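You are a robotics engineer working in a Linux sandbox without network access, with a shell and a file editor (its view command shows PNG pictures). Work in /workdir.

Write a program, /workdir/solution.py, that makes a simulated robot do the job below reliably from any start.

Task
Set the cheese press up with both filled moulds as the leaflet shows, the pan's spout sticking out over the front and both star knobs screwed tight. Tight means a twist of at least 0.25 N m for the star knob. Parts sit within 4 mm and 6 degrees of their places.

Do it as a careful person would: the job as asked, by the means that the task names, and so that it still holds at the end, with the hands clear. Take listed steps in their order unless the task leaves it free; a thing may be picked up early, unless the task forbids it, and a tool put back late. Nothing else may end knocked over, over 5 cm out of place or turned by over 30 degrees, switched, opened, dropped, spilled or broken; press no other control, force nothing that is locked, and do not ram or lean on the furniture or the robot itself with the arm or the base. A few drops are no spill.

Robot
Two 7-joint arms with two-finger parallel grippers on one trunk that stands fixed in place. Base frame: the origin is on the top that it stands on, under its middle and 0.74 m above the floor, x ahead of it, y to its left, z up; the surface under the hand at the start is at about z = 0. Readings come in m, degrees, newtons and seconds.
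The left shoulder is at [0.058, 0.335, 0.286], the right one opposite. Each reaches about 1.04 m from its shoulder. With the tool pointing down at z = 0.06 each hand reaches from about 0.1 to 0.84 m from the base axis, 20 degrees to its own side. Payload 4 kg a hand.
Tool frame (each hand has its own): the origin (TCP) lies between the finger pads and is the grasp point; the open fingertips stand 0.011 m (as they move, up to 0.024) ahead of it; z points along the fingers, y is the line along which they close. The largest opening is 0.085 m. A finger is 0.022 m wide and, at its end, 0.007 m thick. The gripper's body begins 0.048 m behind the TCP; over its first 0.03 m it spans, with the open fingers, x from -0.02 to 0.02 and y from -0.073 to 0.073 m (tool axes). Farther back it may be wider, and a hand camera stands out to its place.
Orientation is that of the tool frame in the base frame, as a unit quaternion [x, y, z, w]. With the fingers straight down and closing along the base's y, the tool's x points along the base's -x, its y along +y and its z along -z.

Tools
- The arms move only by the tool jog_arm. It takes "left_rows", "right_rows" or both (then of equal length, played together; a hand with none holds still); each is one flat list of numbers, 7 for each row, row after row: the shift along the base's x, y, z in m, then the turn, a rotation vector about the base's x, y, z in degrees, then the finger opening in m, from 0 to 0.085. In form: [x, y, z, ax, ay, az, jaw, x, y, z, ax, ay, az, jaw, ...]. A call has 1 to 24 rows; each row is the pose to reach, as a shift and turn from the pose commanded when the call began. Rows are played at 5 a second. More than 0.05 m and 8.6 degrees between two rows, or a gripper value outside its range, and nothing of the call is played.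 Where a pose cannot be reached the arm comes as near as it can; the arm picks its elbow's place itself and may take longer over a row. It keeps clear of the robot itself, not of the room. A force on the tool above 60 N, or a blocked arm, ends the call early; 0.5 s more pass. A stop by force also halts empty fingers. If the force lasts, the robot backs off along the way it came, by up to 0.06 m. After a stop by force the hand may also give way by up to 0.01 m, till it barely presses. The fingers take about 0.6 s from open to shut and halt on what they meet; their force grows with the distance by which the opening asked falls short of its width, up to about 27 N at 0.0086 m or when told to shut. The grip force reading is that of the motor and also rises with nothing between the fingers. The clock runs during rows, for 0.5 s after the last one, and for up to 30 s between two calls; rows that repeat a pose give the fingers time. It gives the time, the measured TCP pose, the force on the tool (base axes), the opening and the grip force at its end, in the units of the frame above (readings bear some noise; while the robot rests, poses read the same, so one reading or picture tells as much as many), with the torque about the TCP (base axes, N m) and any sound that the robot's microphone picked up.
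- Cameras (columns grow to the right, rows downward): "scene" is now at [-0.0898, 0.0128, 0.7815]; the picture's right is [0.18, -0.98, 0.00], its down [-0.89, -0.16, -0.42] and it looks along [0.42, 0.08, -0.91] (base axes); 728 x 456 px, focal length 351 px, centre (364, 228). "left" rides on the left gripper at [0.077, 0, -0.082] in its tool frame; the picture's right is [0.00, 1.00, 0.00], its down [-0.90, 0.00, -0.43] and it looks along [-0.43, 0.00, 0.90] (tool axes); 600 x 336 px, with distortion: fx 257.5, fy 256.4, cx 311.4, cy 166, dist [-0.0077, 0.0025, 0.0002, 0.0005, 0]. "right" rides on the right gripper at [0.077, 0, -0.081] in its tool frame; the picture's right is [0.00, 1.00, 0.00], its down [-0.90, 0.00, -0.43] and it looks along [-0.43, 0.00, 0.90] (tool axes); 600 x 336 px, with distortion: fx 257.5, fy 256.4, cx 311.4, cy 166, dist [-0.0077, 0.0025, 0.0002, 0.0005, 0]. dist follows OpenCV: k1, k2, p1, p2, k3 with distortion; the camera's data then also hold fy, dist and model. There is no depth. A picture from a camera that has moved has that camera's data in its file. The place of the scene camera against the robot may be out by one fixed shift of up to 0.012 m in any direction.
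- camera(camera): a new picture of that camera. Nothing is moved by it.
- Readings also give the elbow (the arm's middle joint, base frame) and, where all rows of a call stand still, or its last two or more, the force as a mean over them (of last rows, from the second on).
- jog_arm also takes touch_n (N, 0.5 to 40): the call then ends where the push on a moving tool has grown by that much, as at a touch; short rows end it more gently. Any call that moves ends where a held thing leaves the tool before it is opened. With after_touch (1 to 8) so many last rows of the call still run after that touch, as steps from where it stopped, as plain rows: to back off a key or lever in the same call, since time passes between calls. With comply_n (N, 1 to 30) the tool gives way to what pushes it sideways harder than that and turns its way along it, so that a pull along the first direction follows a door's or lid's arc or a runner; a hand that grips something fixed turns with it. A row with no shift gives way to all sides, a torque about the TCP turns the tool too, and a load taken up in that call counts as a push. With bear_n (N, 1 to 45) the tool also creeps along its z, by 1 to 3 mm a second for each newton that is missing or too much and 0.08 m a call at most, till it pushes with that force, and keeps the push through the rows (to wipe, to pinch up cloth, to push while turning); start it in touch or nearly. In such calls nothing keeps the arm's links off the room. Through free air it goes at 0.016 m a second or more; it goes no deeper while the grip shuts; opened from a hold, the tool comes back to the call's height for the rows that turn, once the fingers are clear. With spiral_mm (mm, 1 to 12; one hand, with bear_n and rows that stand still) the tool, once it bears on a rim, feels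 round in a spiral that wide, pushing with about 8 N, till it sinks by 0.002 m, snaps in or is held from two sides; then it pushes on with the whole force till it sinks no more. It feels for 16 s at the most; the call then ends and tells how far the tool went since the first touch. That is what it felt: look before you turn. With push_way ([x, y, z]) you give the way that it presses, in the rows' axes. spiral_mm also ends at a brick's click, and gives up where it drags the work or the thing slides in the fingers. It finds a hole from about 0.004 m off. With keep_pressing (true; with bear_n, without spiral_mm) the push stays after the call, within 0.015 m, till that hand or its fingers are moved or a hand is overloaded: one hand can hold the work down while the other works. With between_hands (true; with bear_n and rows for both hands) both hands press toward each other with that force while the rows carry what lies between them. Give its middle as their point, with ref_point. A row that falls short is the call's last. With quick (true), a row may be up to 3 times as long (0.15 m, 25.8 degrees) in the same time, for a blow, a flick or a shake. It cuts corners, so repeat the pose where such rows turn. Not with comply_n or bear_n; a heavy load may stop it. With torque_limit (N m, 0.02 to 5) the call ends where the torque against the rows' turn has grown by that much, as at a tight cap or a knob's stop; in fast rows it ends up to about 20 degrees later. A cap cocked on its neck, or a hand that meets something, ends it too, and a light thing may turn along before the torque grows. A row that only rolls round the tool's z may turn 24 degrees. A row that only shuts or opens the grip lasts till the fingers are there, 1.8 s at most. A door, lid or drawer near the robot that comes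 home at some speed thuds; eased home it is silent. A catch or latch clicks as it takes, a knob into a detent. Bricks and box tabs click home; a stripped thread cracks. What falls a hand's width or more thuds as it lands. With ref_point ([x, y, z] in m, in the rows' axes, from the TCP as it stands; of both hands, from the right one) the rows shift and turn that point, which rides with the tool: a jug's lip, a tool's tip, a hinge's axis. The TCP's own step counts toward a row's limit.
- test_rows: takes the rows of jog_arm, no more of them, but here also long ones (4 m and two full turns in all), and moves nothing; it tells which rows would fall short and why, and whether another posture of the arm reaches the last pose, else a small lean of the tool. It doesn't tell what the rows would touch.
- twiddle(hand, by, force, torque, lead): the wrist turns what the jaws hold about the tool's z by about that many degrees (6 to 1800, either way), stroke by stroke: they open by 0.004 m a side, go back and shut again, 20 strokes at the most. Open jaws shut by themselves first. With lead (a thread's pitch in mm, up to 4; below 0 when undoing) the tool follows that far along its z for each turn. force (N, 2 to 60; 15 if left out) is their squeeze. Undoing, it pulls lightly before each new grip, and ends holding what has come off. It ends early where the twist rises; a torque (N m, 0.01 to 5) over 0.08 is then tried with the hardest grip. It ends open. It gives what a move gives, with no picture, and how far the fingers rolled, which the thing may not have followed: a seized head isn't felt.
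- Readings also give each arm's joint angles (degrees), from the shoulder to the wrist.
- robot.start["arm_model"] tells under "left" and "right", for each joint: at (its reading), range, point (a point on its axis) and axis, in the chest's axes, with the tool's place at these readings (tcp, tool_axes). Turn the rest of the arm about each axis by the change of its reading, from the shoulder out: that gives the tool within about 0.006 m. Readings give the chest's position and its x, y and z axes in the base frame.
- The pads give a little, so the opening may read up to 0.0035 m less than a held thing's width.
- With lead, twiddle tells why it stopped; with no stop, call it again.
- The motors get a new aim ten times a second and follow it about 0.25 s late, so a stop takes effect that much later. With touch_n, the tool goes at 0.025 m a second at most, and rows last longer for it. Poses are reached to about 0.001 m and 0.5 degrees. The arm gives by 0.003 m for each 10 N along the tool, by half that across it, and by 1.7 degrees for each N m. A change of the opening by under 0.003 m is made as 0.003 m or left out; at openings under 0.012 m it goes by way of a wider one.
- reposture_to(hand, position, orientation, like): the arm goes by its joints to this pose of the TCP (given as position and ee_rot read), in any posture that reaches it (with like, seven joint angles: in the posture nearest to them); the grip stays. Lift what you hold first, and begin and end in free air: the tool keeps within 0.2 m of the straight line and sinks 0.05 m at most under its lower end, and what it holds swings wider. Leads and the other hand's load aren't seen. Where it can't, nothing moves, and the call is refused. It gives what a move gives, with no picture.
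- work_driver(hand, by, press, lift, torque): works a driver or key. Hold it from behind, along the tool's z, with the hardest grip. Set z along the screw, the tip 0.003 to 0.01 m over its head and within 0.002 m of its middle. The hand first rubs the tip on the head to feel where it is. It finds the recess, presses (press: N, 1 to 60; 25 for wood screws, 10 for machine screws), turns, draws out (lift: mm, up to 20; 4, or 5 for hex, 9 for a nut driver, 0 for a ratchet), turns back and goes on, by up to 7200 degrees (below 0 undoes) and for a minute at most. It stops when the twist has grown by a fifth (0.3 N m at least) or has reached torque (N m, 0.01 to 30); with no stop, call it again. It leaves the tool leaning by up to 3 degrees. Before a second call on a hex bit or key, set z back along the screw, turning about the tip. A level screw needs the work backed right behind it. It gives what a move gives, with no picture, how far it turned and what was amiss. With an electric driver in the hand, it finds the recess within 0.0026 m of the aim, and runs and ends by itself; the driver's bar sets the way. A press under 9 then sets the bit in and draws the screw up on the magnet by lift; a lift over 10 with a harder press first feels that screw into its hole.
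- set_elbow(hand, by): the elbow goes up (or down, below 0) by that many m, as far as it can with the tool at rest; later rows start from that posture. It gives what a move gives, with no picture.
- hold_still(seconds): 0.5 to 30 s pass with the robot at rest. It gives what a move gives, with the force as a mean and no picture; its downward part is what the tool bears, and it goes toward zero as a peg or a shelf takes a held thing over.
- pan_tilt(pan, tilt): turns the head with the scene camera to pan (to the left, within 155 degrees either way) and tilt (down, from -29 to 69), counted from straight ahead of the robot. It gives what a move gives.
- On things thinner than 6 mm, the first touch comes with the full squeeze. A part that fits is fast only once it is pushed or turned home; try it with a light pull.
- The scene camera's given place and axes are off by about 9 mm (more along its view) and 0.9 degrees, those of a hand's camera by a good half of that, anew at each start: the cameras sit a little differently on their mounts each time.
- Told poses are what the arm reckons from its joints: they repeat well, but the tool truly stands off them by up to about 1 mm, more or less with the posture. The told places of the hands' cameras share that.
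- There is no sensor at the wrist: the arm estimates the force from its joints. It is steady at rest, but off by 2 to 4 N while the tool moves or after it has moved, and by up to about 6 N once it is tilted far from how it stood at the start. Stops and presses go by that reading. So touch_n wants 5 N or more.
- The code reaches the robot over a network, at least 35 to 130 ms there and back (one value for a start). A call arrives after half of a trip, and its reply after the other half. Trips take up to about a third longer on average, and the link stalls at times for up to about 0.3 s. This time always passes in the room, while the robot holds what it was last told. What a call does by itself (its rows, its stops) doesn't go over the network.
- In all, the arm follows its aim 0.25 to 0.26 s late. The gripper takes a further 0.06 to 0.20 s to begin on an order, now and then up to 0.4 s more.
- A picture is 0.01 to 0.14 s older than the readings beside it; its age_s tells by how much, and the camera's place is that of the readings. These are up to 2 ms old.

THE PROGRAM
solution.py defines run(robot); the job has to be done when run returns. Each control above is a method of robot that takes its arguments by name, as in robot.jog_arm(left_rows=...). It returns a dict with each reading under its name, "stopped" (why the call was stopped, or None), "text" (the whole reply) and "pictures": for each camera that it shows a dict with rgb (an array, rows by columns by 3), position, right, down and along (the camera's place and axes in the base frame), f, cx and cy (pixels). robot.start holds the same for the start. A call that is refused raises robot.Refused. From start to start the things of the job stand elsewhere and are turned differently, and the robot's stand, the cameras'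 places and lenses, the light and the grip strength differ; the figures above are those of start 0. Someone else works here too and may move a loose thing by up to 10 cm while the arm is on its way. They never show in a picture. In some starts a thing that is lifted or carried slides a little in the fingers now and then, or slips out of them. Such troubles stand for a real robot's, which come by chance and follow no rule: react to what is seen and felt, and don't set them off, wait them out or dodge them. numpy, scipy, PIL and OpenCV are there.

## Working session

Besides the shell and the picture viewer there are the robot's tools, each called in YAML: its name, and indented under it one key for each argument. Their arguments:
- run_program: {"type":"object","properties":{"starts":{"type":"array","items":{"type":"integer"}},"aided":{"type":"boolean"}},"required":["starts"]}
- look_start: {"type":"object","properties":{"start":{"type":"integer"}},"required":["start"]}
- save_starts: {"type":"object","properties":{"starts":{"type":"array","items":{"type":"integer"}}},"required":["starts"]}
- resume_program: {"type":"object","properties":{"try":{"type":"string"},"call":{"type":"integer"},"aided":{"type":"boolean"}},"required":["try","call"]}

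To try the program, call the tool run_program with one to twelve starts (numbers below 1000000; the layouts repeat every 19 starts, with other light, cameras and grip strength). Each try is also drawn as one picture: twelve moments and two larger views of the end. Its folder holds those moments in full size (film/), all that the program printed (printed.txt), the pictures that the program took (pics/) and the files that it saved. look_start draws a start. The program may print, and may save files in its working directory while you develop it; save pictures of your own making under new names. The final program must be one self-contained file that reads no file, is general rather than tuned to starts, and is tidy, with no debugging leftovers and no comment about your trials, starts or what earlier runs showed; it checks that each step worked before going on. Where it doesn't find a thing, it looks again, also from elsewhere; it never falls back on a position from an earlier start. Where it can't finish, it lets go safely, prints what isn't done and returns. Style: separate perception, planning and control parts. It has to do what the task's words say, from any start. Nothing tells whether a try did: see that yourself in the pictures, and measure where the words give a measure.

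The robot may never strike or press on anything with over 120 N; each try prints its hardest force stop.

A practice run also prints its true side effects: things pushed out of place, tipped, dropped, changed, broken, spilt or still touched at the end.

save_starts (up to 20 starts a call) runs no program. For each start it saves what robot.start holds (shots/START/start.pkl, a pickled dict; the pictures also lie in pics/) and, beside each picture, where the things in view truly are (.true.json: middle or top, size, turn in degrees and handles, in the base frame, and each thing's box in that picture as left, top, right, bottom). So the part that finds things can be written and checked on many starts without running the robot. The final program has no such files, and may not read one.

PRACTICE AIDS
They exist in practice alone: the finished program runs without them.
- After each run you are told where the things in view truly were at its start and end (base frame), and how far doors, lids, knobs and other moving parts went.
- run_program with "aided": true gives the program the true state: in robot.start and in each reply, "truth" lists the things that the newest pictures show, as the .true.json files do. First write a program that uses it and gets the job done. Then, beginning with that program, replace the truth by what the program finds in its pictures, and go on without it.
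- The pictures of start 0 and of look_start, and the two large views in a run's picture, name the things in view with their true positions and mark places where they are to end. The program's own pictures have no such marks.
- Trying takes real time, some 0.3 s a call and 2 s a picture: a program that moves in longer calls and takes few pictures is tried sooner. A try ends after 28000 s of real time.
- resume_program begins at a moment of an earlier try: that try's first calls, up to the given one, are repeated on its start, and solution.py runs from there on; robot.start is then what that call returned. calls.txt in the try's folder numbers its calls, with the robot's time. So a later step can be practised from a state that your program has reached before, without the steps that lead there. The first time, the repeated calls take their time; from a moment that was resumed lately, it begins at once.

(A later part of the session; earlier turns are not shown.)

```bash
cd /workdir && cat src/c_perception.py
```

```text
# ======================================================================================
# Perception
# ======================================================================================

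WORK_AREA = ((20.0, 800.0), (-720.0, 780.0))

# How far a pose may be from its first guess: shifts along x, y, z and turns about them.
FIXED = np.zeros(6)
LEVEL = np.array([30, 30, 0, 0, 0, 30.0])
FREE = np.array([30, 30, 15, 25, 25, 30.0])
HELD_FAST = np.array([2, 1.0, 0.6, 0.4, 0.6, 1.5])
HELD_LOOSELY = np.array([8, 1.5, 5, 2, 10, 4])
MOUNT_ERROR = np.array([6, 6, 8, 0.7, 0.7, 0.7])
POSTURE_ERROR = np.array([0.6, 0.6, 0.4, 0.08, 0.08, 0.08])

COARSE = (14, 10, 7, 5, 3, 2, 2)
FINE = (7, 5, 3, 2, 2)
WEAKEST_EDGE = 0.035


@dataclass(eq=False)
class Camera:
    """What is learnt about a camera: the error of its mount, and the colour that the table has in it."""

    mount: np.ndarray = field(default_factory=lambda: np.zeros(6))
    greys: list = field(default_factory=list)


class View:
    """A picture without distortion and colour cast, with the pose it was taken from."""

    def __init__(self, camera, picture, robot_solids):
        self.camera = camera
        self.robot_solids = [solid.grown(2.5) for solid in robot_solids]
        self.slack = np.zeros(6)
        self.told = frame(np.array(picture["position"]) * 1000)
        axes = np.column_stack([picture["right"], picture["down"], picture["along"]])
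        self.told[:3, :3] = Rotation.from_matrix(axes).as_matrix()
        self.focal = np.array([picture["f"], picture.get("fy", picture["f"])])
        self.centre = np.array([picture["cx"], picture["cy"]]) - 0.5
        image = np.asarray(picture["rgb"], np.float32)
        self.size = np.array(image.shape[1::-1])
        if "dist" in picture:
            lens = np.array([[self.focal[0], 0, self.centre[0]], [0, self.focal[1], self.centre[1]], [0, 0, 1]])
            maps = cv2.initUndistortRectifyMap(lens, np.array(picture["dist"]), None, lens, self.size, cv2.CV_32FC1)
            image = cv2.remap(image, *maps, cv2.INTER_CUBIC, borderMode=cv2.BORDER_REPLICATE)
        self.image = np.maximum(cv2.GaussianBlur(image, (0, 0), 0.6), 0)
        self.image /= self._table_colour()

    def _table_colour(self):
        """The table is the commonest dull grey; its hue is pooled over all pictures of the camera."""
        points = lattice(np.arange(80, 720, 8), np.arange(-520, 520, 8), [0.0]).reshape(-1, 3)
        pixels, shown = self.project(points)
        shown[shown] = ~hidden(points[shown], self.pose[:3, 3], self.robot_solids)
        colours = self.image[pixels[shown, 1].astype(int), pixels[shown, 0].astype(int)]
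        colours = colours[(np.ptp(colours, axis=1) < 0.25 * colours.max(1)) & (colours.mean(1) > 25)]
        if len(colours) > 100:
            colours = colours[colours.mean(1) < 1.6 * np.percentile(colours.mean(1), 25)]
            self.camera.greys.append(np.median(colours, axis=0))
        greys = np.array(self.camera.greys or [np.full(3, 85.0)])
        hue = np.median(greys / greys.mean(1, keepdims=True), axis=0)
        return (hue * np.mean([greys[-1].mean(), np.median(greys.mean(1))])).astype(np.float32)

    @property
    def pose(self):
        error = self.camera.mount + self.slack
        return self.told @ frame(error[:3], tilt=error[3:])

    def project(self, points):
        """The pixels of points, and whether they are in the picture."""
        local = carry(inverse(self.pose), points)
        pixels = local[..., :2] / np.maximum(local[..., 2:], 1.0) * self.focal + self.centre
        return pixels, (local[..., 2] > 20) & (pixels > 2).all(-1) & (pixels < self.size - 3).all(-1)

    def rays(self, pixels):
        flat = (pixels - self.centre) / self.focal
        return np.concatenate([flat, np.ones_like(flat[..., :1])], axis=-1) @ self.pose[:3, :3].T

    def colour(self, names):
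        """How well each pixel fits one of the named colours, from 0 to 1."""
        red, green, blue = np.log(self.image + 0.04).transpose(2, 0, 1)
        values = red - green, green - blue, np.log(self.image.mean(2) + 0.04)
        total = 0
        for name in names.split():
            fits = [0.5 + np.minimum(value - low, high - value) / 0.08 for value, (low, high) in zip(values, COLOURS[name])]
            total += np.clip(fits, 0, 1).prod(0)
        return np.minimum(total, 1).astype(np.float32)

    def colour_share(self, names, points):
        """The share of the points that has one of the named colours."""
        return sample(self.colour(names), self.project(points)[0][None]).mean()

    def open_pixels(self, solids):
        """1 for the pixels that show neither the robot nor one of the solids, else 0."""
        pixels = lattice(np.arange(2, self.size[1], 4), np.arange(2, self.size[0], 4))[..., ::-1]
        eye, rays = self.pose[:3, 3], self.rays(pixels)
        covered = hidden(eye + 2000 * rays, eye, self.robot_solids + solids)
        return cv2.resize(np.float32(~ndimage.binary_dilation(covered)), self.size, interpolation=cv2.INTER_NEAREST)


def sample(image, pixels):
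    pixels = np.clip(pixels, -10, 5000).astype(np.float32)
    return cv2.remap(image, pixels[..., 0], pixels[..., 1], cv2.INTER_LINEAR, borderMode=cv2.BORDER_REPLICATE)


# ---- Fitting models to the edges in pictures -----------------------------------------


class Edges:
    """The edges of a thing that should show in a view, and where the picture has them."""

    def __init__(self, thing, view, others):
        self.thing, self.view = thing, view
        eye = view.pose[:3, 3]
        columns = []
        for wall in thing.kind.walls:
            edges = wall.edges(carry(inverse(thing.pose), eye))
            columns.append((*edges, np.tile(wall.tint, (len(edges[0]), 1))))
        points, along, across, weights, tints = (np.concatenate(column) for column in zip(*columns))
        placed = carry(thing.pose, points)
        shown = view.project(placed)[1]
        if shown.any():
            own = [solid.grown(-1.0) for solid in thing.solids]
            shown[shown] = ~hidden(placed[shown], eye, view.robot_solids + others + own)
        self.points, self.along, self.across, self.tints = points[shown], along[shown], across[shown], tints[shown]
        self.weights = weights[shown]

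    def search(self, reach):
        """Looks across each edge, up to `reach` pixels either way, for the step in colour."""
        pixels, ahead, aside = (
            self.view.project(carry(self.thing.pose, self.points + 0.1 * way))[0] for way in (0, self.along, self.across)
        )
        along = unit(ahead - pixels)
        normals = along @ [[0, -1], [1, 0]]
        self.normals = normals * np.where(((aside - pixels) * normals).sum(1) < 0, -1, 1)[:, None]
        offsets = np.arange(-reach - 1.5, reach + 1.51, 0.5)
        line = pixels[:, None] + self.normals[:, None] * offsets[:, None]
        profile = sum(sample(self.view.image, line + step * along[:, None]) for step in (-1, 0, 1)) / 3
        change = (profile[:, :-4] - profile[:, 4:]) / 2 / np.clip(profile.mean((1, 2)), 0.45, 1)[:, None, None]
        fall = np.where(self.tints.any(1)[:, None], np.einsum("nkc,nc->nk", change, self.tints), length(change) / 4)
        before, middle, after = fall[:, :-2], fall[:, 1:-1], fall[:, 2:]
        offsets = offsets[3:-3]
        peaks = (middle >= before) & (middle > after) & (middle > WEAKEST_EDGE)
        merit = peaks * np.sqrt(np.abs(middle)) * np.exp(-0.7 * (offsets / reach) ** 2)
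        best = np.arange(len(pixels)), merit.argmax(1)
        bend = np.minimum(before[best] - 2 * middle[best] + after[best], -1e-6)
        offset = offsets[best[1]] + np.clip(0.25 * (before[best] - after[best]) / bend, -0.25, 0.25)
        self.found = merit[best] > 0
        self.targets = pixels + self.normals * offset[:, None]

    def misfit(self):
        """Pixels from each model edge to the one found, the points, and pixels gained per mm that they move."""
        pose = self.view.pose
        placed = carry(self.thing.pose, self.points)
        local = carry(inverse(pose), placed)
        flat = local[:, :2] / local[:, 2:]
        slope = self.normals * self.view.focal / local[:, 2:]
        slope = np.column_stack([slope, -(slope * flat).sum(1)]) @ pose[:3, :3].T
        return ((self.targets - flat * self.view.focal - self.view.centre) * self.normals).sum(1), placed, slope

    def hits(self):
        misfit, _, slope = self.misfit()
        return self.weights * self.found * (np.abs(misfit) < np.maximum(1.2, 0.7 * length(slope)))


@dataclass
class Match:
    """How much of a thing's edges should have shown, and how much of it did."""

    expected: float = 0.0
    found: float = 0.0

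    @property
    def share(self):
        return self.found / (self.expected + 6.0)

    @property
    def good(self):
        return self.share > 0.5


def fit(freedom, views, scenery=(), reaches=FINE, axes=np.eye(3), mounts=False, postures=False):
    """Adjusts poses till the models' edges lie on those in the views; gives a Match for each thing.

    `freedom` tells for each thing how far it may go along `axes`. With `mounts` the cameras' mounts are
    adjusted too, with `postures` the small error of each single view. `scenery` may hide edges.
    """
    spreads = {thing: spread * [1, 1, 1, 1, 1, not thing.kind.round] for thing, spread in freedom.items()}
    spreads.update({view.camera: MOUNT_ERROR for view in views if mounts})
    spreads.update({view: POSTURE_ERROR for view in views if postures})
    slots = {owner: np.arange(6) + 6 * index for index, owner in enumerate(spreads)}
    spread = np.concatenate(list(spreads.values()))
    free = spread > 0
    state = np.concatenate([getattr(owner, "mount", getattr(owner, "slack", FIXED)) for owner in spreads])
    everything = set(scenery) | set(freedom)
    for reach in reaches:
        all_edges = []
        for thing in freedom:
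            others = [solid.grown(0.5) for other in everything - {thing} for solid in other.solids]
            all_edges += [edges for view in views if len((edges := Edges(thing, view, others)).points)]
        for edges in all_edges:
            edges.search(reach)
        for _ in range(3 if free.any() else 0):
            stiffness = np.diag(1 / np.maximum(spread, 1e-3) ** 2)
            pull = -stiffness @ state
            for edges in all_edges:
                slot, rows, misfit = _equations(edges, slots, axes)
                weights = edges.weights * edges.found / (1 + (misfit / max(0.5, reach / 4)) ** 2)
                stiffness[np.ix_(slot, slot)] += rows.T @ (rows * weights[:, None])
                pull[slot] += rows.T @ (misfit * weights)
            step = np.zeros(len(state))
            step[free] = np.linalg.solve(stiffness[np.ix_(free, free)], pull[free])
            state += step
            for owner, slot in slots.items():
                if isinstance(owner, Thing):
                    owner.pose = nudged(owner.pose, axes @ step[slot[:3]], axes @ step[slot[3:]])
                else:
                    setattr(owner, "mount" if isinstance(owner, Camera) else "slack", state[slot].copy())
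    matches = {thing: Match() for thing in freedom}
    for edges in all_edges:
        matches[edges.thing].expected += edges.weights.sum()
        matches[edges.thing].found += edges.hits().sum()
    return matches


def _equations(edges, slots, axes):
    """The unknowns that bear on some edges, how the edges move with them, and how far they are off."""
    misfit, points, slope = edges.misfit()
    eye = edges.view.pose
    slot, rows = [], []
    for owner, pivot, basis, sign in (
        (edges.thing, edges.thing.at, axes, 1),
        (edges.view.camera, eye[:3, 3], eye[:3, :3], -1),
        (edges.view, eye[:3, 3], eye[:3, :3], -1),
    ):
        if owner in slots:
            slot.append(slots[owner])
            rows += [sign * slope @ basis, sign * np.radians(np.cross(points - pivot, slope)) @ basis]
    return np.concatenate(slot), np.hstack(rows), misfit


def best_fit(kind, poses, views, scenery, freedom=LEVEL, reaches=FINE, axes=np.eye(3)):
    """Fits from each of several first guesses; gives the thing that fits best and its Match."""
    results = []
    for pose in poses:
        thing = Thing(kind, pose)
        results.append((thing, fit({thing: freedom}, views, scenery, reaches, axes)[thing]))
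    return max(results, key=lambda result: result[1].share)


# ---- Searching for things by their colour --------------------------------------------


def colour_plan(views, masks, colour, xs, ys, z):
    """A colour's share in each cell of a level plane, from all views; nearer ones count more."""
    points = lattice(xs, ys, [z])[:, :, 0]
    total, weight = np.full(points.shape[:2], 0.25e-3), np.full(points.shape[:2], 1e-3)
    for view, mask in zip(views, masks):
        pixels, shown = view.project(points)
        distance = np.maximum(length(points - view.pose[:3, 3]), 400)
        nearness = shown * sample(mask, pixels) * (view.focal[0] / distance) ** 2
        total += nearness * sample(view.colour(colour), pixels)
        weight += nearness
    return total / weight


def suspects(kind, views, screens=(), area=WORK_AREA, base=0.0, count=4, least=0.12):
    """The poses, standing at the height `base` within the area, where a kind's pattern fits best."""
    pattern = kind.pattern
    points = np.vstack([pattern.inside, pattern.outside])
    signs = np.concatenate([np.full(len(part), sign / len(part)) for part, sign in
                            ((pattern.inside, 1), (pattern.outside, -1))])
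    rim = int(length(points[:, :2]).max() / pattern.cell) + 1
    xs, ys = (np.arange(low - rim * pattern.cell, high + rim * pattern.cell, pattern.cell) for low, high in area)
    solids = [solid.grown(4) for thing in screens for solid in thing.solids]
    masks = [view.open_pixels(solids) for view in views]
    plans = {z: colour_plan(views, masks, pattern.colours, xs, ys, z + base) for z in set(points[:, 2])}
    scores = np.zeros((len(pattern.yaws), len(xs) - 2 * rim, len(ys) - 2 * rim))
    for score, yaw in zip(scores, pattern.yaws):
        cells = rim + np.rint(carry(frame(yaw=yaw), points)[:, :2] / pattern.cell).astype(int)
        for (i, j), z, sign in zip(cells, points[:, 2], signs):
            score += sign * plans[z][i : i + score.shape[0], j : j + score.shape[1]]
    best = scores.max(0)
    peaks = np.argwhere((best == ndimage.maximum_filter(best, 9)) & (best > least))
    poses = []
    for i, j in sorted(peaks, key=lambda peak: -best[tuple(peak)]):
        pose = frame((xs[rim + i], ys[rim + j], base), pattern.yaws[scores[:, i, j].argmax()])
        if len(poses) < count and all(apart(pose, other) > 5 * pattern.cell for other in poses):
            poses.append(pose)
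    return poses
```

```bash
cd /workdir && cat src/d_scene.py
```

```text
# ---- What is known of the table ------------------------------------------------------

STOCK = {PEG_BOARD: 1, BEAM: 1, PAN: 1, GRID: 1, MOULD: 2, FOLLOWER: 2, KNOB: 2, WASHER: 2}

# Heights on which a part may lie flat: table, peg board, press, pan, grid, curd, follower, beam.
LEVELS = np.array([0, 8, 30, 34, 40, 78, 90, 141.0])


def around(point, radius):
    return tuple((max(low, middle - radius), min(high, middle + radius)) for middle, (low, high) in zip(point, WORK_AREA))


def nearest_views(views, point, count=7):
    showing = [view for view in views if view.project(point)[1]
               and not hidden(point[None], view.pose[:3, 3], view.robot_solids)[0]]
    return sorted(showing, key=lambda view: length(view.pose[:3, 3] - point) / view.focal[0])[:count]


def upright_guesses(kind, pose):
    """First guesses for a thing whose pattern was seen at a pose."""
    if kind is MOULD:
        return [pose] + [nudged(pose, (*shift, 0)) for shift in ring(20, 4)]
    if kind is KNOB:
        return [raised(pose, 4) @ frame(yaw=spin) for spin in (0, 24, 48)]
    if kind is WASHER:
        return [pose, raised(pose, 8)] + [nudged(pose, 6 * UP, (*tilt, 0)) for tilt in ring(25, 4)]
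    return [pose]


def face_spout(pan, views):
    """Turns a pan's pose by half a turn if the spout shows on its other side."""
    spout = lattice([-5, 0, 5], [-64, -71, -78], [6]).reshape(-1, 3)
    poses = [pan.pose, pan.pose @ frame(yaw=180)]
    pan.pose = max(poses, key=lambda pose: sum(view.colour_share("white glare", carry(pose, spout)) for view in views))


class Scene:
    """The things on the table, as last seen."""

    def __init__(self):
        self.press = None
        self.things = []

    def of_kind(self, kind):
        return [thing for thing in self.things if thing.kind is kind]

    @property
    def screens(self):
        """The things whose colours would mislead a search."""
        return self.of_kind(LEAFLET) + self.of_kind(BRUSH)

    def without(self, *things):
        return [thing for thing in self.things if thing not in things]

    def forget(self, thing):
        self.things = self.without(thing)

    def room(self):
        """The wall, which stands right behind the leaflet."""
        return [box((leaflet.at[0] + 105, 1000), (-1000, 1000), (0, 1500)) for leaflet in self.of_kind(LEAFLET)]

    def get_bearings(self, views):
        """Finds the leaflet and the press roughly; tells whether the press shows."""
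        leaflets = [Thing(LEAFLET, pose) for pose in suspects(LEAFLET, views, count=1)]
        self.things, self.press = leaflets or self.of_kind(LEAFLET), None
        poses = suspects(PRESS, views, self.things, count=3)
        if poses:
            press, match = best_fit(PRESS, poses, views[:1], self.things, reaches=COARSE)
            if match.share > 0.35:
                # The press is the same from both sides; its y axis shall point away from the robot.
                self.press = Thing(PRESS, frame(press.at, wrapped(2 * (yaw_of(press.pose) + 90)) / 2 - 90))
                self.things.append(self.press)
        return self.press is not None

    def calibrate(self, views):
        """Finds the press and the errors of the cameras' mounts together; tells whether that worked."""
        distant = [view for view in views if length(view.pose[:3, 3] - self.press.at) > 290]
        fit({self.press: LEVEL}, distant, self.things, COARSE, mounts=True)
        return fit({self.press: LEVEL}, views, self.things, mounts=True, postures=True)[self.press].share > 0.65

    def take_stock(self, views):
        """Finds all things round the press."""
        rough = self.of_kind(LEAFLET)
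        self.things = [self.press] + [Thing(BRUSH, pose) for pose in suspects(BRUSH, views, count=1, least=0.4)]
        if not self.find(LEAFLET, views):
            self.things += rough
        for kind, count in STOCK.items():
            while len(self.of_kind(kind)) < count and self.find(kind, views):
                pass

    def refine(self, views):
        """Fits the cameras' mounts and all things that stand level together."""
        level = {thing: LEVEL for thing in self.things if thing not in self.screens and tilt_of(thing.pose) < 1}
        fit(level, views, self.things, FINE[2:], mounts=True, postures=True)

    def find(self, kind, views, area=WORK_AREA, bases=(0,)):
        """Looks for one more thing of a kind and adds it; None if there is none."""
        freedom = FREE if kind in (WASHER, KNOB) or len(bases) > 1 else LEVEL
        best, least = None, 0.45 if kind is LEAFLET else 0.5
        for base in bases:
            for pose in suspects(kind, views, self.screens, area, base, 12 if kind is WASHER else 4):
                if any(apart(pose, twin.pose) < kind.size and abs(twin.at[2] - base) < 30 for twin in self.of_kind(kind)):
                    continue
                near = nearest_views(views, pose[:3, 3] + UP * kind.height / 2)
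                thing, match = best_fit(kind, upright_guesses(kind, pose), near, self.things, freedom, COARSE[1:])
                merit = match.share - tilt_of(thing.pose) / 200
                if merit > least and self.is_credible(thing, near):
                    best, least = (thing, near), merit
                if least > 0.8:
                    break
        if best:
            if kind is PAN:
                face_spout(*best)
            self.things.append(best[0])
            self.lay_flat(*best)
        return best and best[0]

    def is_credible(self, thing, views):
        """A thing must be over the table, outside the other things, and have its colour."""
        if thing.skin(10)[:, 2].min() < -6 or any(thing.overlaps(other) for other in self.without(thing)):
            return False
        points = carry(thing.pose, thing.kind.pattern.inside)
        return max(view.colour_share(thing.kind.pattern.colours, points) for view in views) > 0.3

    def lay_flat(self, thing, views):
        """A thing that seems to lie about flat on a known height is taken to lie exactly so."""
        level = LEVELS[np.abs(LEVELS - thing.at[2]).argmin()]
        rise = thing.kind.size * np.sin(np.radians(tilt_of(thing.pose)))
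        if abs(level - thing.at[2]) < 3.9 and rise < 3.2 + thing.kind.size / 100 and tilt_of(thing.pose) < 90:
            middle = carry(thing.pose, UP * thing.kind.height * 0.7)
            thing.pose = frame((*middle[:2], level), yaw_of(thing.pose))
            fit({thing: LEVEL}, views, self.things, FINE[1:])

    def find_any_way(self, kind, views, area):
        """Looks for a part that may lie on other things."""
        return self.find(kind, views, area) or self.find(kind, views, area, (30, 60, 100, 140))

    def confirm(self, thing, views, earlier=()):
        """Fits a thing near where it was, also to earlier views; tells whether the new views show it there."""
        others, freedom = self.without(thing), LEVEL if tilt_of(thing.pose) < 0.1 else FREE / 6
        seen, _ = best_fit(thing.kind, [thing.pose], [*earlier, *views], others, freedom, COARSE[1:])
        there = self.match(seen, views, others).share > 0.38
        if there:
            thing.pose = seen.pose
        return there

    @staticmethod
    def match(thing, views, others):
        return fit({thing: FIXED}, views, others, (2,))[thing]

    def review(self, views, things):
        """Follows those of the things that have been moved."""
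        for thing in things:
            if thing.kind in STOCK and thing.kind is not WASHER:
                match = fit({thing: FIXED}, views, self.things, (3,))[thing]
                if match.expected > 25 and match.share < 0.3:
                    self.forget(thing)
                    found = self.find(thing.kind, views, around(thing.at, 130))
                    if found:
                        thing.pose = found.pose
                        self.forget(found)
                    self.things.append(thing)

    def anchor(self, view, fixed):
        """Corrects a view by things that are known; gives the move from the told to the corrected frame."""
        before = view.pose
        fit({thing: FIXED for thing in fixed}, [view], self.things, FINE[1:], postures=True)
        return view.pose @ inverse(before)

    def fit_held(self, part, views, tool):
        """Fits a part that is in the fingers, where it may have slid; tells whether it was made out."""
        others, axes = self.without(part), tool[:3, :3]
        seen, match = best_fit(part.kind, [part.pose], views, others, HELD_FAST, FINE, axes)
        slides = [((0, 0, 0), 0)]
        if match.share < 0.7:
            slides += [((x, 0, z), turn) for x in (-6, 0, 6) for z in (0, 6) for turn in (-8, 0, 8)]
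        pinch = tool @ frame((0, 0, 15))
        guesses = [pinch @ frame(shift, tilt=(0, turn, 0)) @ inverse(pinch) @ part.pose for shift, turn in slides]
        slid, better = best_fit(part.kind, guesses, views, others, HELD_LOOSELY, COARSE, axes)
        if better.share > match.share + 0.06:
            seen, match = slid, better
        if match.share > 0.4:
            part.pose = seen.pose
        return match.share > 0.4
```

```bash
cd /workdir && cat src/e_planning.py
```

```text
# ======================================================================================
# Planning
# ======================================================================================

DOWN = frame(tilt=(180, 0, 0))
EYE_IN_TOOL = np.array([77.0, 0.0, -82.0])
GAZE_IN_TOOL = unit(np.array([-0.33, 0.0, 0.94]))
MARGINS = (2, 4, 7, 11, 16)


def tool_frame(place):
    """The tool's pose for a place: x, y, z, the bearing of its camera's side, and its lean about x and y."""
    return frame(place[:3], place[3], (place[4], place[5], 0)) @ DOWN


def place_of(hand, tool, roll_near=0.0):
    """The place for a tool pose, with its bearing wound so that the wrist's roll is near `roll_near`."""
    upright = tool @ DOWN
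    middle = bearing(wrist_of(tool) - SHOULDERS[hand]) + roll_near
    return np.array([*tool[:3, 3], middle + wrapped(yaw_of(upright) - middle), *tilt_from(UP, upright[:3, 2])[:2]])


def parking(hand):
    return tool_frame((290, HANDS[hand] * 610, 300, HANDS[hand] * 50, 0, 0))


def beyond(value, limit, scale):
    return (np.maximum(value - limit, 0) / scale) ** 2


def strain(hand, tools):
    """How awkward tool poses are for an arm with its elbow up; from about 4 on they are out of reach."""
    reach = wrist_of(tools) - SHOULDERS[hand]
    distance, out = length(reach), unit(reach * [1, 1, 0])
    lift = np.arcsin(reach[..., 2] / distance) + np.arccos(
        np.clip((UPPER_ARM**2 + distance**2 - FOREARM**2) / (2 * UPPER_ARM * distance), -1, 1)
    )
    forearm = unit(reach - UPPER_ARM * (out * np.cos(lift)[..., None] + UP * np.sin(lift)[..., None]))
    pointing = tools[..., :3, 2]
    bend = np.degrees(np.arccos(np.clip((forearm * pointing).sum(-1), -1, 1)))
    roll = np.degrees(np.arccos(np.clip((unit(np.cross(pointing, forearm)) * tools[..., :3, 1]).sum(-1), -1, 1)))
    swing = HANDS[hand] * bearing(reach)
    return (
        beyond(300, distance, 25) + beyond(distance, 680, 24) + beyond(190, length(reach[..., :2]), 45)
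        + beyond(bend, 100, 10) + beyond(25, bend, 18) + beyond(roll, 110, 28)
        + beyond(-55, swing, 25) + beyond(swing, 100, 25) + 0.1 * (roll / 90) ** 2
    )


class Relief:
    """The height of whatever stands on the table, seen from above."""

    CELL, CORNER, CELLS = 2.0, np.array([-200.0, -1000.0]), np.array([600, 1000])

    def __init__(self, solids):
        self.heights = np.zeros(self.CELLS, np.float32)
        self._widened = {}
        for solid in solids:
            extent = np.abs(solid.pose[:2, :3]) @ solid.half
            low, high = self._cells(solid.pose[:2, 3] - extent), self._cells(solid.pose[:2, 3] + extent) + 1
            xs, ys = (self.CORNER[i] + self.CELL * np.arange(low[i], high[i]) for i in (0, 1))
            enter, leave = solid.span(lattice(xs, ys, [2000.0])[:, :, 0], -UP)
            patch = self.heights[low[0] : high[0], low[1] : high[1]]
            np.maximum(patch, np.where(enter < leave, 2000 - enter, 0), out=patch, casting="unsafe")

    def _cells(self, points):
        return np.clip(np.rint((points[..., :2] - self.CORNER) / self.CELL).astype(int), 0, self.CELLS - 1)

    def under(self, points, margin=0):
        """The greatest height within `margin` of each point."""
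        if margin not in self._widened:
            width = 2 * round(margin / self.CELL) + 1
            self._widened[margin] = cv2.dilate(self.heights, cv2.getStructuringElement(cv2.MORPH_ELLIPSE, (width, width)))
        cells = self._cells(points)
        return self._widened[margin][cells[..., 0], cells[..., 1]]

    def clearance(self, tool, opening):
        """The room that the hand has at a pose and on its way straight down to it; 0 if it touches something."""
        skin = hand_skin(round(opening))
        points = carry(tool, skin)
        behind_tips = tip_reach(opening) - skin[:, 2]
        room = 0
        for margin in MARGINS:
            if (points[:, 2] - np.minimum(margin, 0.3 * behind_tips) < self.under(points, margin)).any():
                break
            room = margin
        return room


@functools.cache
def hand_skin(opening):
    return np.vstack([solid.skin(np.clip(solid.half.mean() * 0.7, 7, 20)) for solid in hand_solids(opening)])


def crowding(room):
    """The cost of having only so much room."""
    return np.inf if room == 0 else 6.0 / room - 6.0 / MARGINS[-1]


def in_between(start, end, step, turn):
    """Places from one to another, without the first, at most `step` mm and `turn` degrees apart."""
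    count = max(length(end[:3] - start[:3]) / step, length(end[3:] - start[3:]) / turn)
    return np.linspace(start, end, max(1, int(np.ceil(count))) + 1)[1:]


def tool_frames(places):
    turns = Rotation.from_rotvec(at_height(places[:, 4:], 0), degrees=True)
    turns = turns * Rotation.from_rotvec(places[:, 3:4] * UP, degrees=True)
    poses = np.tile(np.eye(4), (len(places), 1, 1))
    poses[:, :3, :3], poses[:, :3, 3] = turns.as_matrix(), places[:, :3]
    return poses @ DOWN


def routes(hand, start, goal, hull, relief, loaded):
    """Ways from one place to another as lists of corner places, the best first.

    `hull` holds points of the hand and its load in the tool frame. A load travels low.
    """
    margin, headroom, floor = (10, 14, 45) if loaded else (22, 25, 95)

    def spread_out(places):
        tools = tool_frames(places)
        return np.einsum("nij,kj->nki", tools[:, :3, :3], hull) + tools[:, None, :3, 3] * [1, 1, 0]

    ends = spread_out(np.array([start, goal]))

    def lowest(one, other):
        points = spread_out(np.vstack([one, in_between(one, other, 14, 5)]))
        from_ends = np.minimum(length(points - ends[0]), length(points - ends[1]))
        ground = np.where(from_ends > 2 * margin, relief.under(points, margin), relief.under(points, 4))
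        return (np.maximum(ground + headroom, floor) - points[..., 2]).max()

    def lifted(place, z):
        return np.array([*place[:2], z, *place[3:]])

    def way_by(via):
        if via is None:
            z = lowest(start, goal)
            return [start, lifted(start, max(z, start[2])), lifted(goal, max(z, goal[2])), goal]
        first, second = lowest(start, via), lowest(via, goal)
        if not loaded:
            first = second = max(first, second, (start[2] + goal[2]) / 2)
        return [start, lifted(start, max(first, start[2])), lifted(via, first), lifted(via, second),
                lifted(goal, max(second, goal[2])), goal]

    def cost(way):
        places = np.vstack([in_between(a, b, 30, 12) for a, b in itertools.pairwise(way)])
        awkward = np.maximum(strain(hand, tool_frames(places)).max(), 0.5)
        heights = places[:, 2].max() + places[:, 2].mean()
        return len(places) / 40 + awkward + heights / (150 if loaded else 1500) + len(way) / 40

    ways = [way_by(None)]
    if length(goal[:2] - start[:2]) > 40 or abs(goal[3] - start[3]) > 40:
        spots = [ring(110, 8, (start[:2] + goal[:2]) / 2), ring(220, 8, (start[:2] + goal[:2]) / 2)]
        spots += [ring(radius, 8, goal[:2]) for radius in (75, 150) if loaded]
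        for spot in np.vstack(spots):
            before, after = length(spot - start[:2]), length(goal[:2] - spot)
            for share in [before / (before + after)] + [1.0] * loaded:
                ways.append(way_by(np.array([*spot, 0, *(start + share * (goal - start))[3:]])))
    return sorted(ways, key=cost)


def viewpoint(hand, target, distance, relief, opening, wish=None):
    """A tool pose whose camera looks at a point from the given distance, at the lowest cost; None if none.

    `wish` gives a further cost for a pose.
    """
    sight = EYE_IN_TOOL + distance * GAZE_IN_TOOL
    choices = []
    for yaw, pitch in itertools.product(range(0, 360, 15), (-15, 0, 15, 30)):
        tool = frame(yaw=yaw) @ frame(tilt=(0, -pitch, 0)) @ DOWN
        tool[:3, 3] = target - tool[:3, :3] @ sight
        choices.append((strain(hand, tool) + ((pitch - 12) / 35) ** 2 + (wish(tool) if wish else 0), tool))
    for cost, tool in sorted(choices, key=lambda choice: choice[0]):
        if cost < 5 and relief.clearance(raised(tool, -15), opening) == MARGINS[-1]:
            return tool
    return None


# ---- Grasps --------------------------------------------------------------------------


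@dataclass
class Hold:
    """Where a kind of part is pinched: at which spots (x, y, bearing of the hand's camera side), and how."""

    spots: list
    floor: float
    width: float
    openings: tuple
    leans: tuple = (0, 12, -12, 24, -24, 35, -35)


# The height of the TCP over a knob's underside while it is screwed on.
KNOB_DEPTH = 31.0

HOLDS = {
    PAN: Hold([(x, 54.5, yaw) for x in (0, 25, -25) for yaw in (0, 180)], 6.5, 3, (24, 14)),
    GRID: Hold([(0, 0, 90), (0, 0, -90)], 12, 10, (26,)),
    MOULD: Hold([(*spot, bearing(spot) + s * 90) for spot in ring(40.5, 24) for s in SIDES], 45, 4, (22, 14)),
    FOLLOWER: Hold([(0, 0, yaw) for yaw in ANY_SPIN], 18, 30, (44, 38)),
    BEAM: Hold([(0, 0, 0), (0, 0, 180)], 3.5, 40, (56, 48)),
    WASHER: Hold([(0, 0, yaw) for yaw in ANY_SPIN], 1.3, 29, (42, 37)),
    KNOB: Hold([(*spot, bearing(spot) + s * 90) for spot in ring(2, 5) for s in SIDES], 9.5, 46, (60, 55)),
}


@dataclass
class Grasp:
    """The tool's pose in the part's frame, and the jaws' opening before and while they hold."""

    pose: np.ndarray
    opening: float
    width: float
    lean: float
    cost: float


def grasps(kind):
    hold = HOLDS[kind]
    for (x, y, yaw), lean, opening in itertools.product(hold.spots, hold.leans, hold.openings):
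        # A leaning finger reaches a flat part only with its lower corner.
        aside = -np.clip(lean / 3, -8, 8) if kind is WASHER else 0.0
        z = hold.floor + (11 - abs(aside)) * np.sin(np.radians(abs(lean)))
        pose = frame((x, y, z), yaw) @ frame(tilt=(0, -lean, 0)) @ DOWN @ frame((-aside, 0, -tip_reach(hold.width)))
        cost = (lean / (14 if kind is WASHER else 22)) ** 2 + 0.4 * (opening < hold.openings[0]) + (kind is PAN) * abs(x) / 40
        yield Grasp(pose, opening, hold.width, lean, cost)


@dataclass
class Transfer:
    """Which hand takes a part by which grasp to which pose."""

    hand: str
    grasp: Grasp
    goal: np.ndarray
    cost: float


def roll_of(hand, tools):
    return wrapped(bearing(tools[..., :3, 0]) - bearing(wrist_of(tools) - SHOULDERS[hand]))


def with_roll(hand, roll):
    """A cost for tool poses that keeps the wrist near one roll."""
    return lambda tool: ((roll_of(hand, tool) - roll) / 25) ** 2


def clear_of(part, grasp):
    """How far over a grasp the fingertips are just above the part."""
    tips = carry(part.pose @ grasp.pose, lattice([-11, 11], [-grasp.opening / 2, grasp.opening / 2], [25]))
    return part.skin(10)[:, 2].max() - tips[..., 2].min()


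def transfers(part, goal, spins, relief, screwing=False):
    """Ways to take a part to a goal pose, which may be turned by any of the spins; the best first."""
    goals = np.array([goal @ frame(yaw=spin) for spin in spins])
    drafts = []
    for hand, grasp in itertools.product(HANDS, grasps(part.kind)):
        if screwing and grasp.lean:
            continue
        take, puts = part.pose @ grasp.pose, goals @ grasp.pose
        taking = grasp.cost + max(strain(hand, take), strain(hand, raised(take, 110)))
        putting = strain(hand, puts) + np.abs(roll_of(hand, puts) - roll_of(hand, take)) / 400
        if screwing:
            putting += ((roll_of(hand, puts) - 85) / 40) ** 2
        drafts += [(taking + cost, hand, grasp, index) for index, cost in enumerate(putting) if taking + cost < 14]

    @functools.cache
    def crowded(opening, *tool):
        return crowding(relief.clearance(np.reshape(tool, (4, 4)), opening))

    found = []
    for cost, hand, grasp, index in sorted(drafts, key=lambda draft: draft[0]):
        if len(found) >= 12 and cost > found[11].cost:
            break
        for pose in (part.pose, goals[index]):
            if cost < np.inf:
                cost += crowded(grasp.opening, *(pose @ grasp.pose).round(2).ravel())
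        if cost < np.inf:
            bisect.insort(found, Transfer(hand, grasp, goals[index], cost), key=lambda transfer: transfer.cost)
    return found[:12]


def resting_places(part, relief):
    """Poses on the free table, within easy reach, where a part can be put down to be taken anew."""
    spots = lattice(np.arange(240, 581, 20), np.arange(-440, 441, 20)).reshape(-1, 2)
    room = relief.under(spots[:, None] + np.vstack([ring(part.kind.size + 35, 24), ring(part.kind.size, 12), (0, 0)]), 16)
    spots = spots[room.max(1) == 0]
    spots = sorted(spots, key=lambda spot: length(spot - part.at[:2]) / 3 + abs(spot[0] - 420) + abs(spot[1]) / 2)
    return [frame((*spot, 0)) for spot in spots[:24:4]]


# ---- The places of the parts ---------------------------------------------------------


@dataclass(eq=False)
class Seat:
    """A part's place: `x` along the press and `z` over the table. Its way in begins at the height `mouth`."""

    kind: Kind
    x: float
    z: float
    mouth: float
    within: "Seat | None" = None
    part: "Thing | None" = None
    done: bool = False

    def pose(self, press):
        """The pose for the part; one that goes into another part follows that part's true place."""
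        base = press.pose
        if self.within:
            holder = self.within.part
            turn = 0 if holder.kind.round else wrapped(2 * (yaw_of(holder.pose) - yaw_of(base))) / 2
            base = frame((*holder.at[:2], 0), yaw_of(base) + turn) @ frame((-self.within.x, 0, 0))
        return base @ frame((self.x, 0, self.z))

    def holds(self, part, press):
        """Whether a part sits in this place."""
        error = inverse(press.pose @ frame((self.x, 0, self.z))) @ part.pose
        askew = min(abs(wrapped(yaw_of(error) - spin)) for spin in self.kind.spins) * (len(self.kind.spins) < 3)
        return length(error[:2, 3]) < 3.2 and abs(error[2, 3]) < 2.5 and max(tilt_of(error), askew) < 3.5


def leaflet_steps():
    """The seats in the order of the leaflet."""
    pan = Seat(PAN, 0, 30, 36)
    grid = Seat(GRID, 0, 34, 52, pan)
    moulds = [Seat(MOULD, -s * MOULD_X, 40, 46, grid) for s in SIDES]
    followers = [Seat(FOLLOWER, mould.x, 78, 102, mould) for mould in moulds]
    washers = [Seat(WASHER, s * POST_X, 141, POST_TOP) for s in SIDES]
    knobs = [Seat(KNOB, s * POST_X, 147, POST_TOP) for s in SIDES]
    return [pan, grid, *moulds, *followers, Seat(BEAM, 0, 119, POST_TOP), *washers, *knobs]
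```

```bash
cd /workdir && cat src/g_control.py
```

```text
# ======================================================================================
# Control
# ======================================================================================

TOUCH = 7.0
THREAD_PITCH = 1.5
TWIST = 0.6


class Setback(Exception):
    """A step did not work out; it may be tried again."""


class OutOfReach(Setback):
    """An arm cannot get to where it should."""


class Loss(Setback):
    """A part is not where it was thought to be."""

    def __init__(self, part, message):
        super().__init__(message)
        self.part = part


class Rig:
    """The robot, with its newest readings."""

    def __init__(self, robot):
        self.robot, self.readings = robot, robot.start
        self.cameras = {name: Camera() for name in ("scene", *HANDS)}
        self.arms = {hand: Arm(self, hand) for hand in HANDS}

    def call(self, control, **arguments):
        try:
            self.readings = getattr(self.robot, control)(**arguments)
        except self.robot.Refused as refusal:
            raise Setback(f"{control} was refused: {refusal}") from refusal
        return self.readings

    def view_of(self, name, picture):
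        solids = list(ROBOT_STAND)
        for hand, arm in self.arms.items():
            shape = finger_solids(arm.opening) if hand == name else hand_solids(arm.opening)
            solids += [solid.moved(arm.tool) for solid in shape] + arm_solids(hand, arm.elbow, arm.tool)
        return View(self.cameras[name], picture, solids)

    def look(self, name):
        self.call("hold_still", seconds=0.5)
        return self.view_of(name, self.robot.camera(camera=name)["pictures"][name])


class Arm:
    """One arm. `aim` is the pose and `jaw` the opening that it was last told to take."""

    def __init__(self, rig, hand):
        self.rig, self.hand = rig, hand
        self.aim, self.jaw = self.tool, min(self.opening, WIDEST)
        self.load = self.grip = self.least_opening = None

    def reading(self, name):
        return np.array(self.rig.readings[f"{self.hand}_{name}"], float)

    @property
    def tool(self):
        pose = frame(self.reading("position") * 1000)
        pose[:3, :3] = Rotation.from_quat(self.reading("ee_rot")).as_matrix()
        return pose

    @property
    def opening(self):
        return float(self.reading("gripper_width")) * 1000

    @property
    def elbow(self):
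        return self.reading("elbow") * 1000

    @property
    def place(self):
        """The place of the aim, wound as the wrist is."""
        roll = -HANDS[self.hand] * self.reading("joint angles")[6]
        return place_of(self.hand, self.aim, np.clip(roll, -120, 120))

    def _rows(self, tools):
        rows, previous = [], np.zeros(3)
        for tool in tools:
            turn = turn_between(self.aim, tool)
            previous = min(turn, turn - 360 * unit(turn), key=lambda choice: length(choice - previous))
            rows += [*(tool[:3, 3] - self.aim[:3, 3]) / 1000, *previous, self.jaw / 1000]
        return {f"{self.hand}_rows": [float(number) for number in rows]}

    def play(self, tools, **options):
        """Runs through poses; tells whether a touch ended that. Any other stop, and a lost load, is a Setback."""
        for first in range(0, len(tools), 24):
            batch = tools[first : first + 24]
            stopped = self.rig.call("jog_arm", **self._rows(batch), **options)["stopped"] or ""
            self.aim = self.tool if stopped or "bear_n" in options else batch[-1]
            if self.load:
                self.load.pose = self.tool @ self.grip
                if "left the tool" in stopped or self.opening < self.least_opening:
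                    lost, self.load = self.load, None
                    raise Loss(lost, f"the {lost.kind.name} slipped out of the {self.hand} hand")
            if "asked" in stopped:
                return True
            if stopped:
                raise Setback(f"the {self.hand} arm was stopped: {stopped}")
        return False

    def reaches(self, way):
        places = np.vstack([in_between(a, b, 250, 60) for a, b in itertools.pairwise(way)])
        return "every row is in reach" in self.rig.robot.test_rows(**self._rows(tool_frames(places[:24])))["text"]

    def follow(self, way):
        """Goes along a way, with a moment's rest at each corner, so as not to cut it."""
        step, turn = (26, 6) if self.load else (44, 8)
        places = []
        for start, end in itertools.pairwise(way):
            if np.abs(end - start).max() > 0.05:
                places += places[-1:] + list(in_between(start, end, step, turn))
        if places:
            self.play(tool_frames(np.array(places)))

    def go(self, tool, step=20.0, **options):
        """Goes straight to a nearby pose, by the shortest turn; tells whether a touch ended that."""
        start, end = self.place, place_of(self.hand, tool)
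        end[3] = start[3] + wrapped(end[3] - start[3])
        return self.play(tool_frames(in_between(start, end, step, 6)), **options)

    def settle(self, tool):
        """Goes to a nearby pose and takes out what the arm then still lacks."""
        self.go(tool)
        for _ in range(2):
            if length(self.tool[:3, 3] - tool[:3, 3]) < 0.45 and length(turn_between(self.tool, tool)) < 0.25:
                break
            self.aim = self.tool
            self.go(tool)

    def straighten(self):
        """Brings the elbow back over the shoulder; for use at the parking place."""
        if abs(self.reading("joint angles")[2]) > 20:
            self.rig.call(
                "reposture_to",
                hand=self.hand,
                position=(self.aim[:3, 3] / 1000).tolist(),
                orientation=Rotation.from_matrix(self.aim[:3, :3]).as_quat().tolist(),
                like=[-50, 9, 0, 99, 0, 73, 0],
            )
            self.aim = self.tool

    def set_jaw(self, opening):
        if opening != self.jaw:
            self.jaw = opening
            self.play([self.aim])

    def lower(self, tool):
        """Goes down to a pose, but stops at a touch; gives the height that is then left."""
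        self.go(tool, step=5.0, touch_n=TOUCH)
        return self.tool[2, 3] - tool[2, 3]

    def feel_in(self, width):
        """Feels round for the hole that the load has missed, and lets it sink in."""
        down = [0.0, 0.0, -1.0]
        rows = self._rows([self.aim] * 2)
        self.rig.call("jog_arm", **rows, bear_n=TOUCH, spiral_mm=width, push_way=down)
        self.aim = self.tool
        self.play([self.aim])

    def take(self, part, grasp):
        """Shuts the fingers on a part and checks the width that they find."""
        self.set_jaw(0.0)
        if not max(grasp.width - 4, 1.2) < self.opening < grasp.width + 4:
            width = self.opening
            self.set_jaw(grasp.opening)
            raise Loss(part, f"the {self.hand} hand found {width:.0f} mm instead of the {part.kind.name}")
        self.load, self.grip, self.least_opening = part, inverse(grasp.pose), 0.5 * self.opening

    def release(self, opening):
        self.load = None
        self.set_jaw(opening)

    def turn_load(self, angle):
        """Turns the load about its own axis while bearing lightly on it."""
        start = self.aim @ self.grip
        angles = np.linspace(0, angle, int(abs(angle) / 7.5) + 2)[1:]
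        self.play([start @ frame(yaw=angle) @ inverse(self.grip) for angle in angles[:24]], bear_n=4)

    def load_is_fast(self):
        """Tries the load with a light pull."""
        start = self.aim
        self.go(raised(start, 1.0))
        fast = self.go(raised(start, 7.0), step=1.0, touch_n=TOUCH - 1)
        self.aim = self.tool
        self.go(start, step=2.0)
        return fast

    def twiddle(self, angle):
        """Screws on what lies between the jaws; gives the angle rolled and whether the full twist was reached."""
        reply = self.rig.call("twiddle", hand=self.hand, by=angle, lead=THREAD_PITCH, torque=TWIST, force=25)
        self.aim, self.jaw = self.tool, min(self.opening, WIDEST)
        stopped = reply["stopped"] or ""
        if stopped and "torque asked" not in stopped:
            raise Setback(f"screwing was stopped: {stopped}")
        return float(reply["fingers rolled"]), bool(stopped)
```

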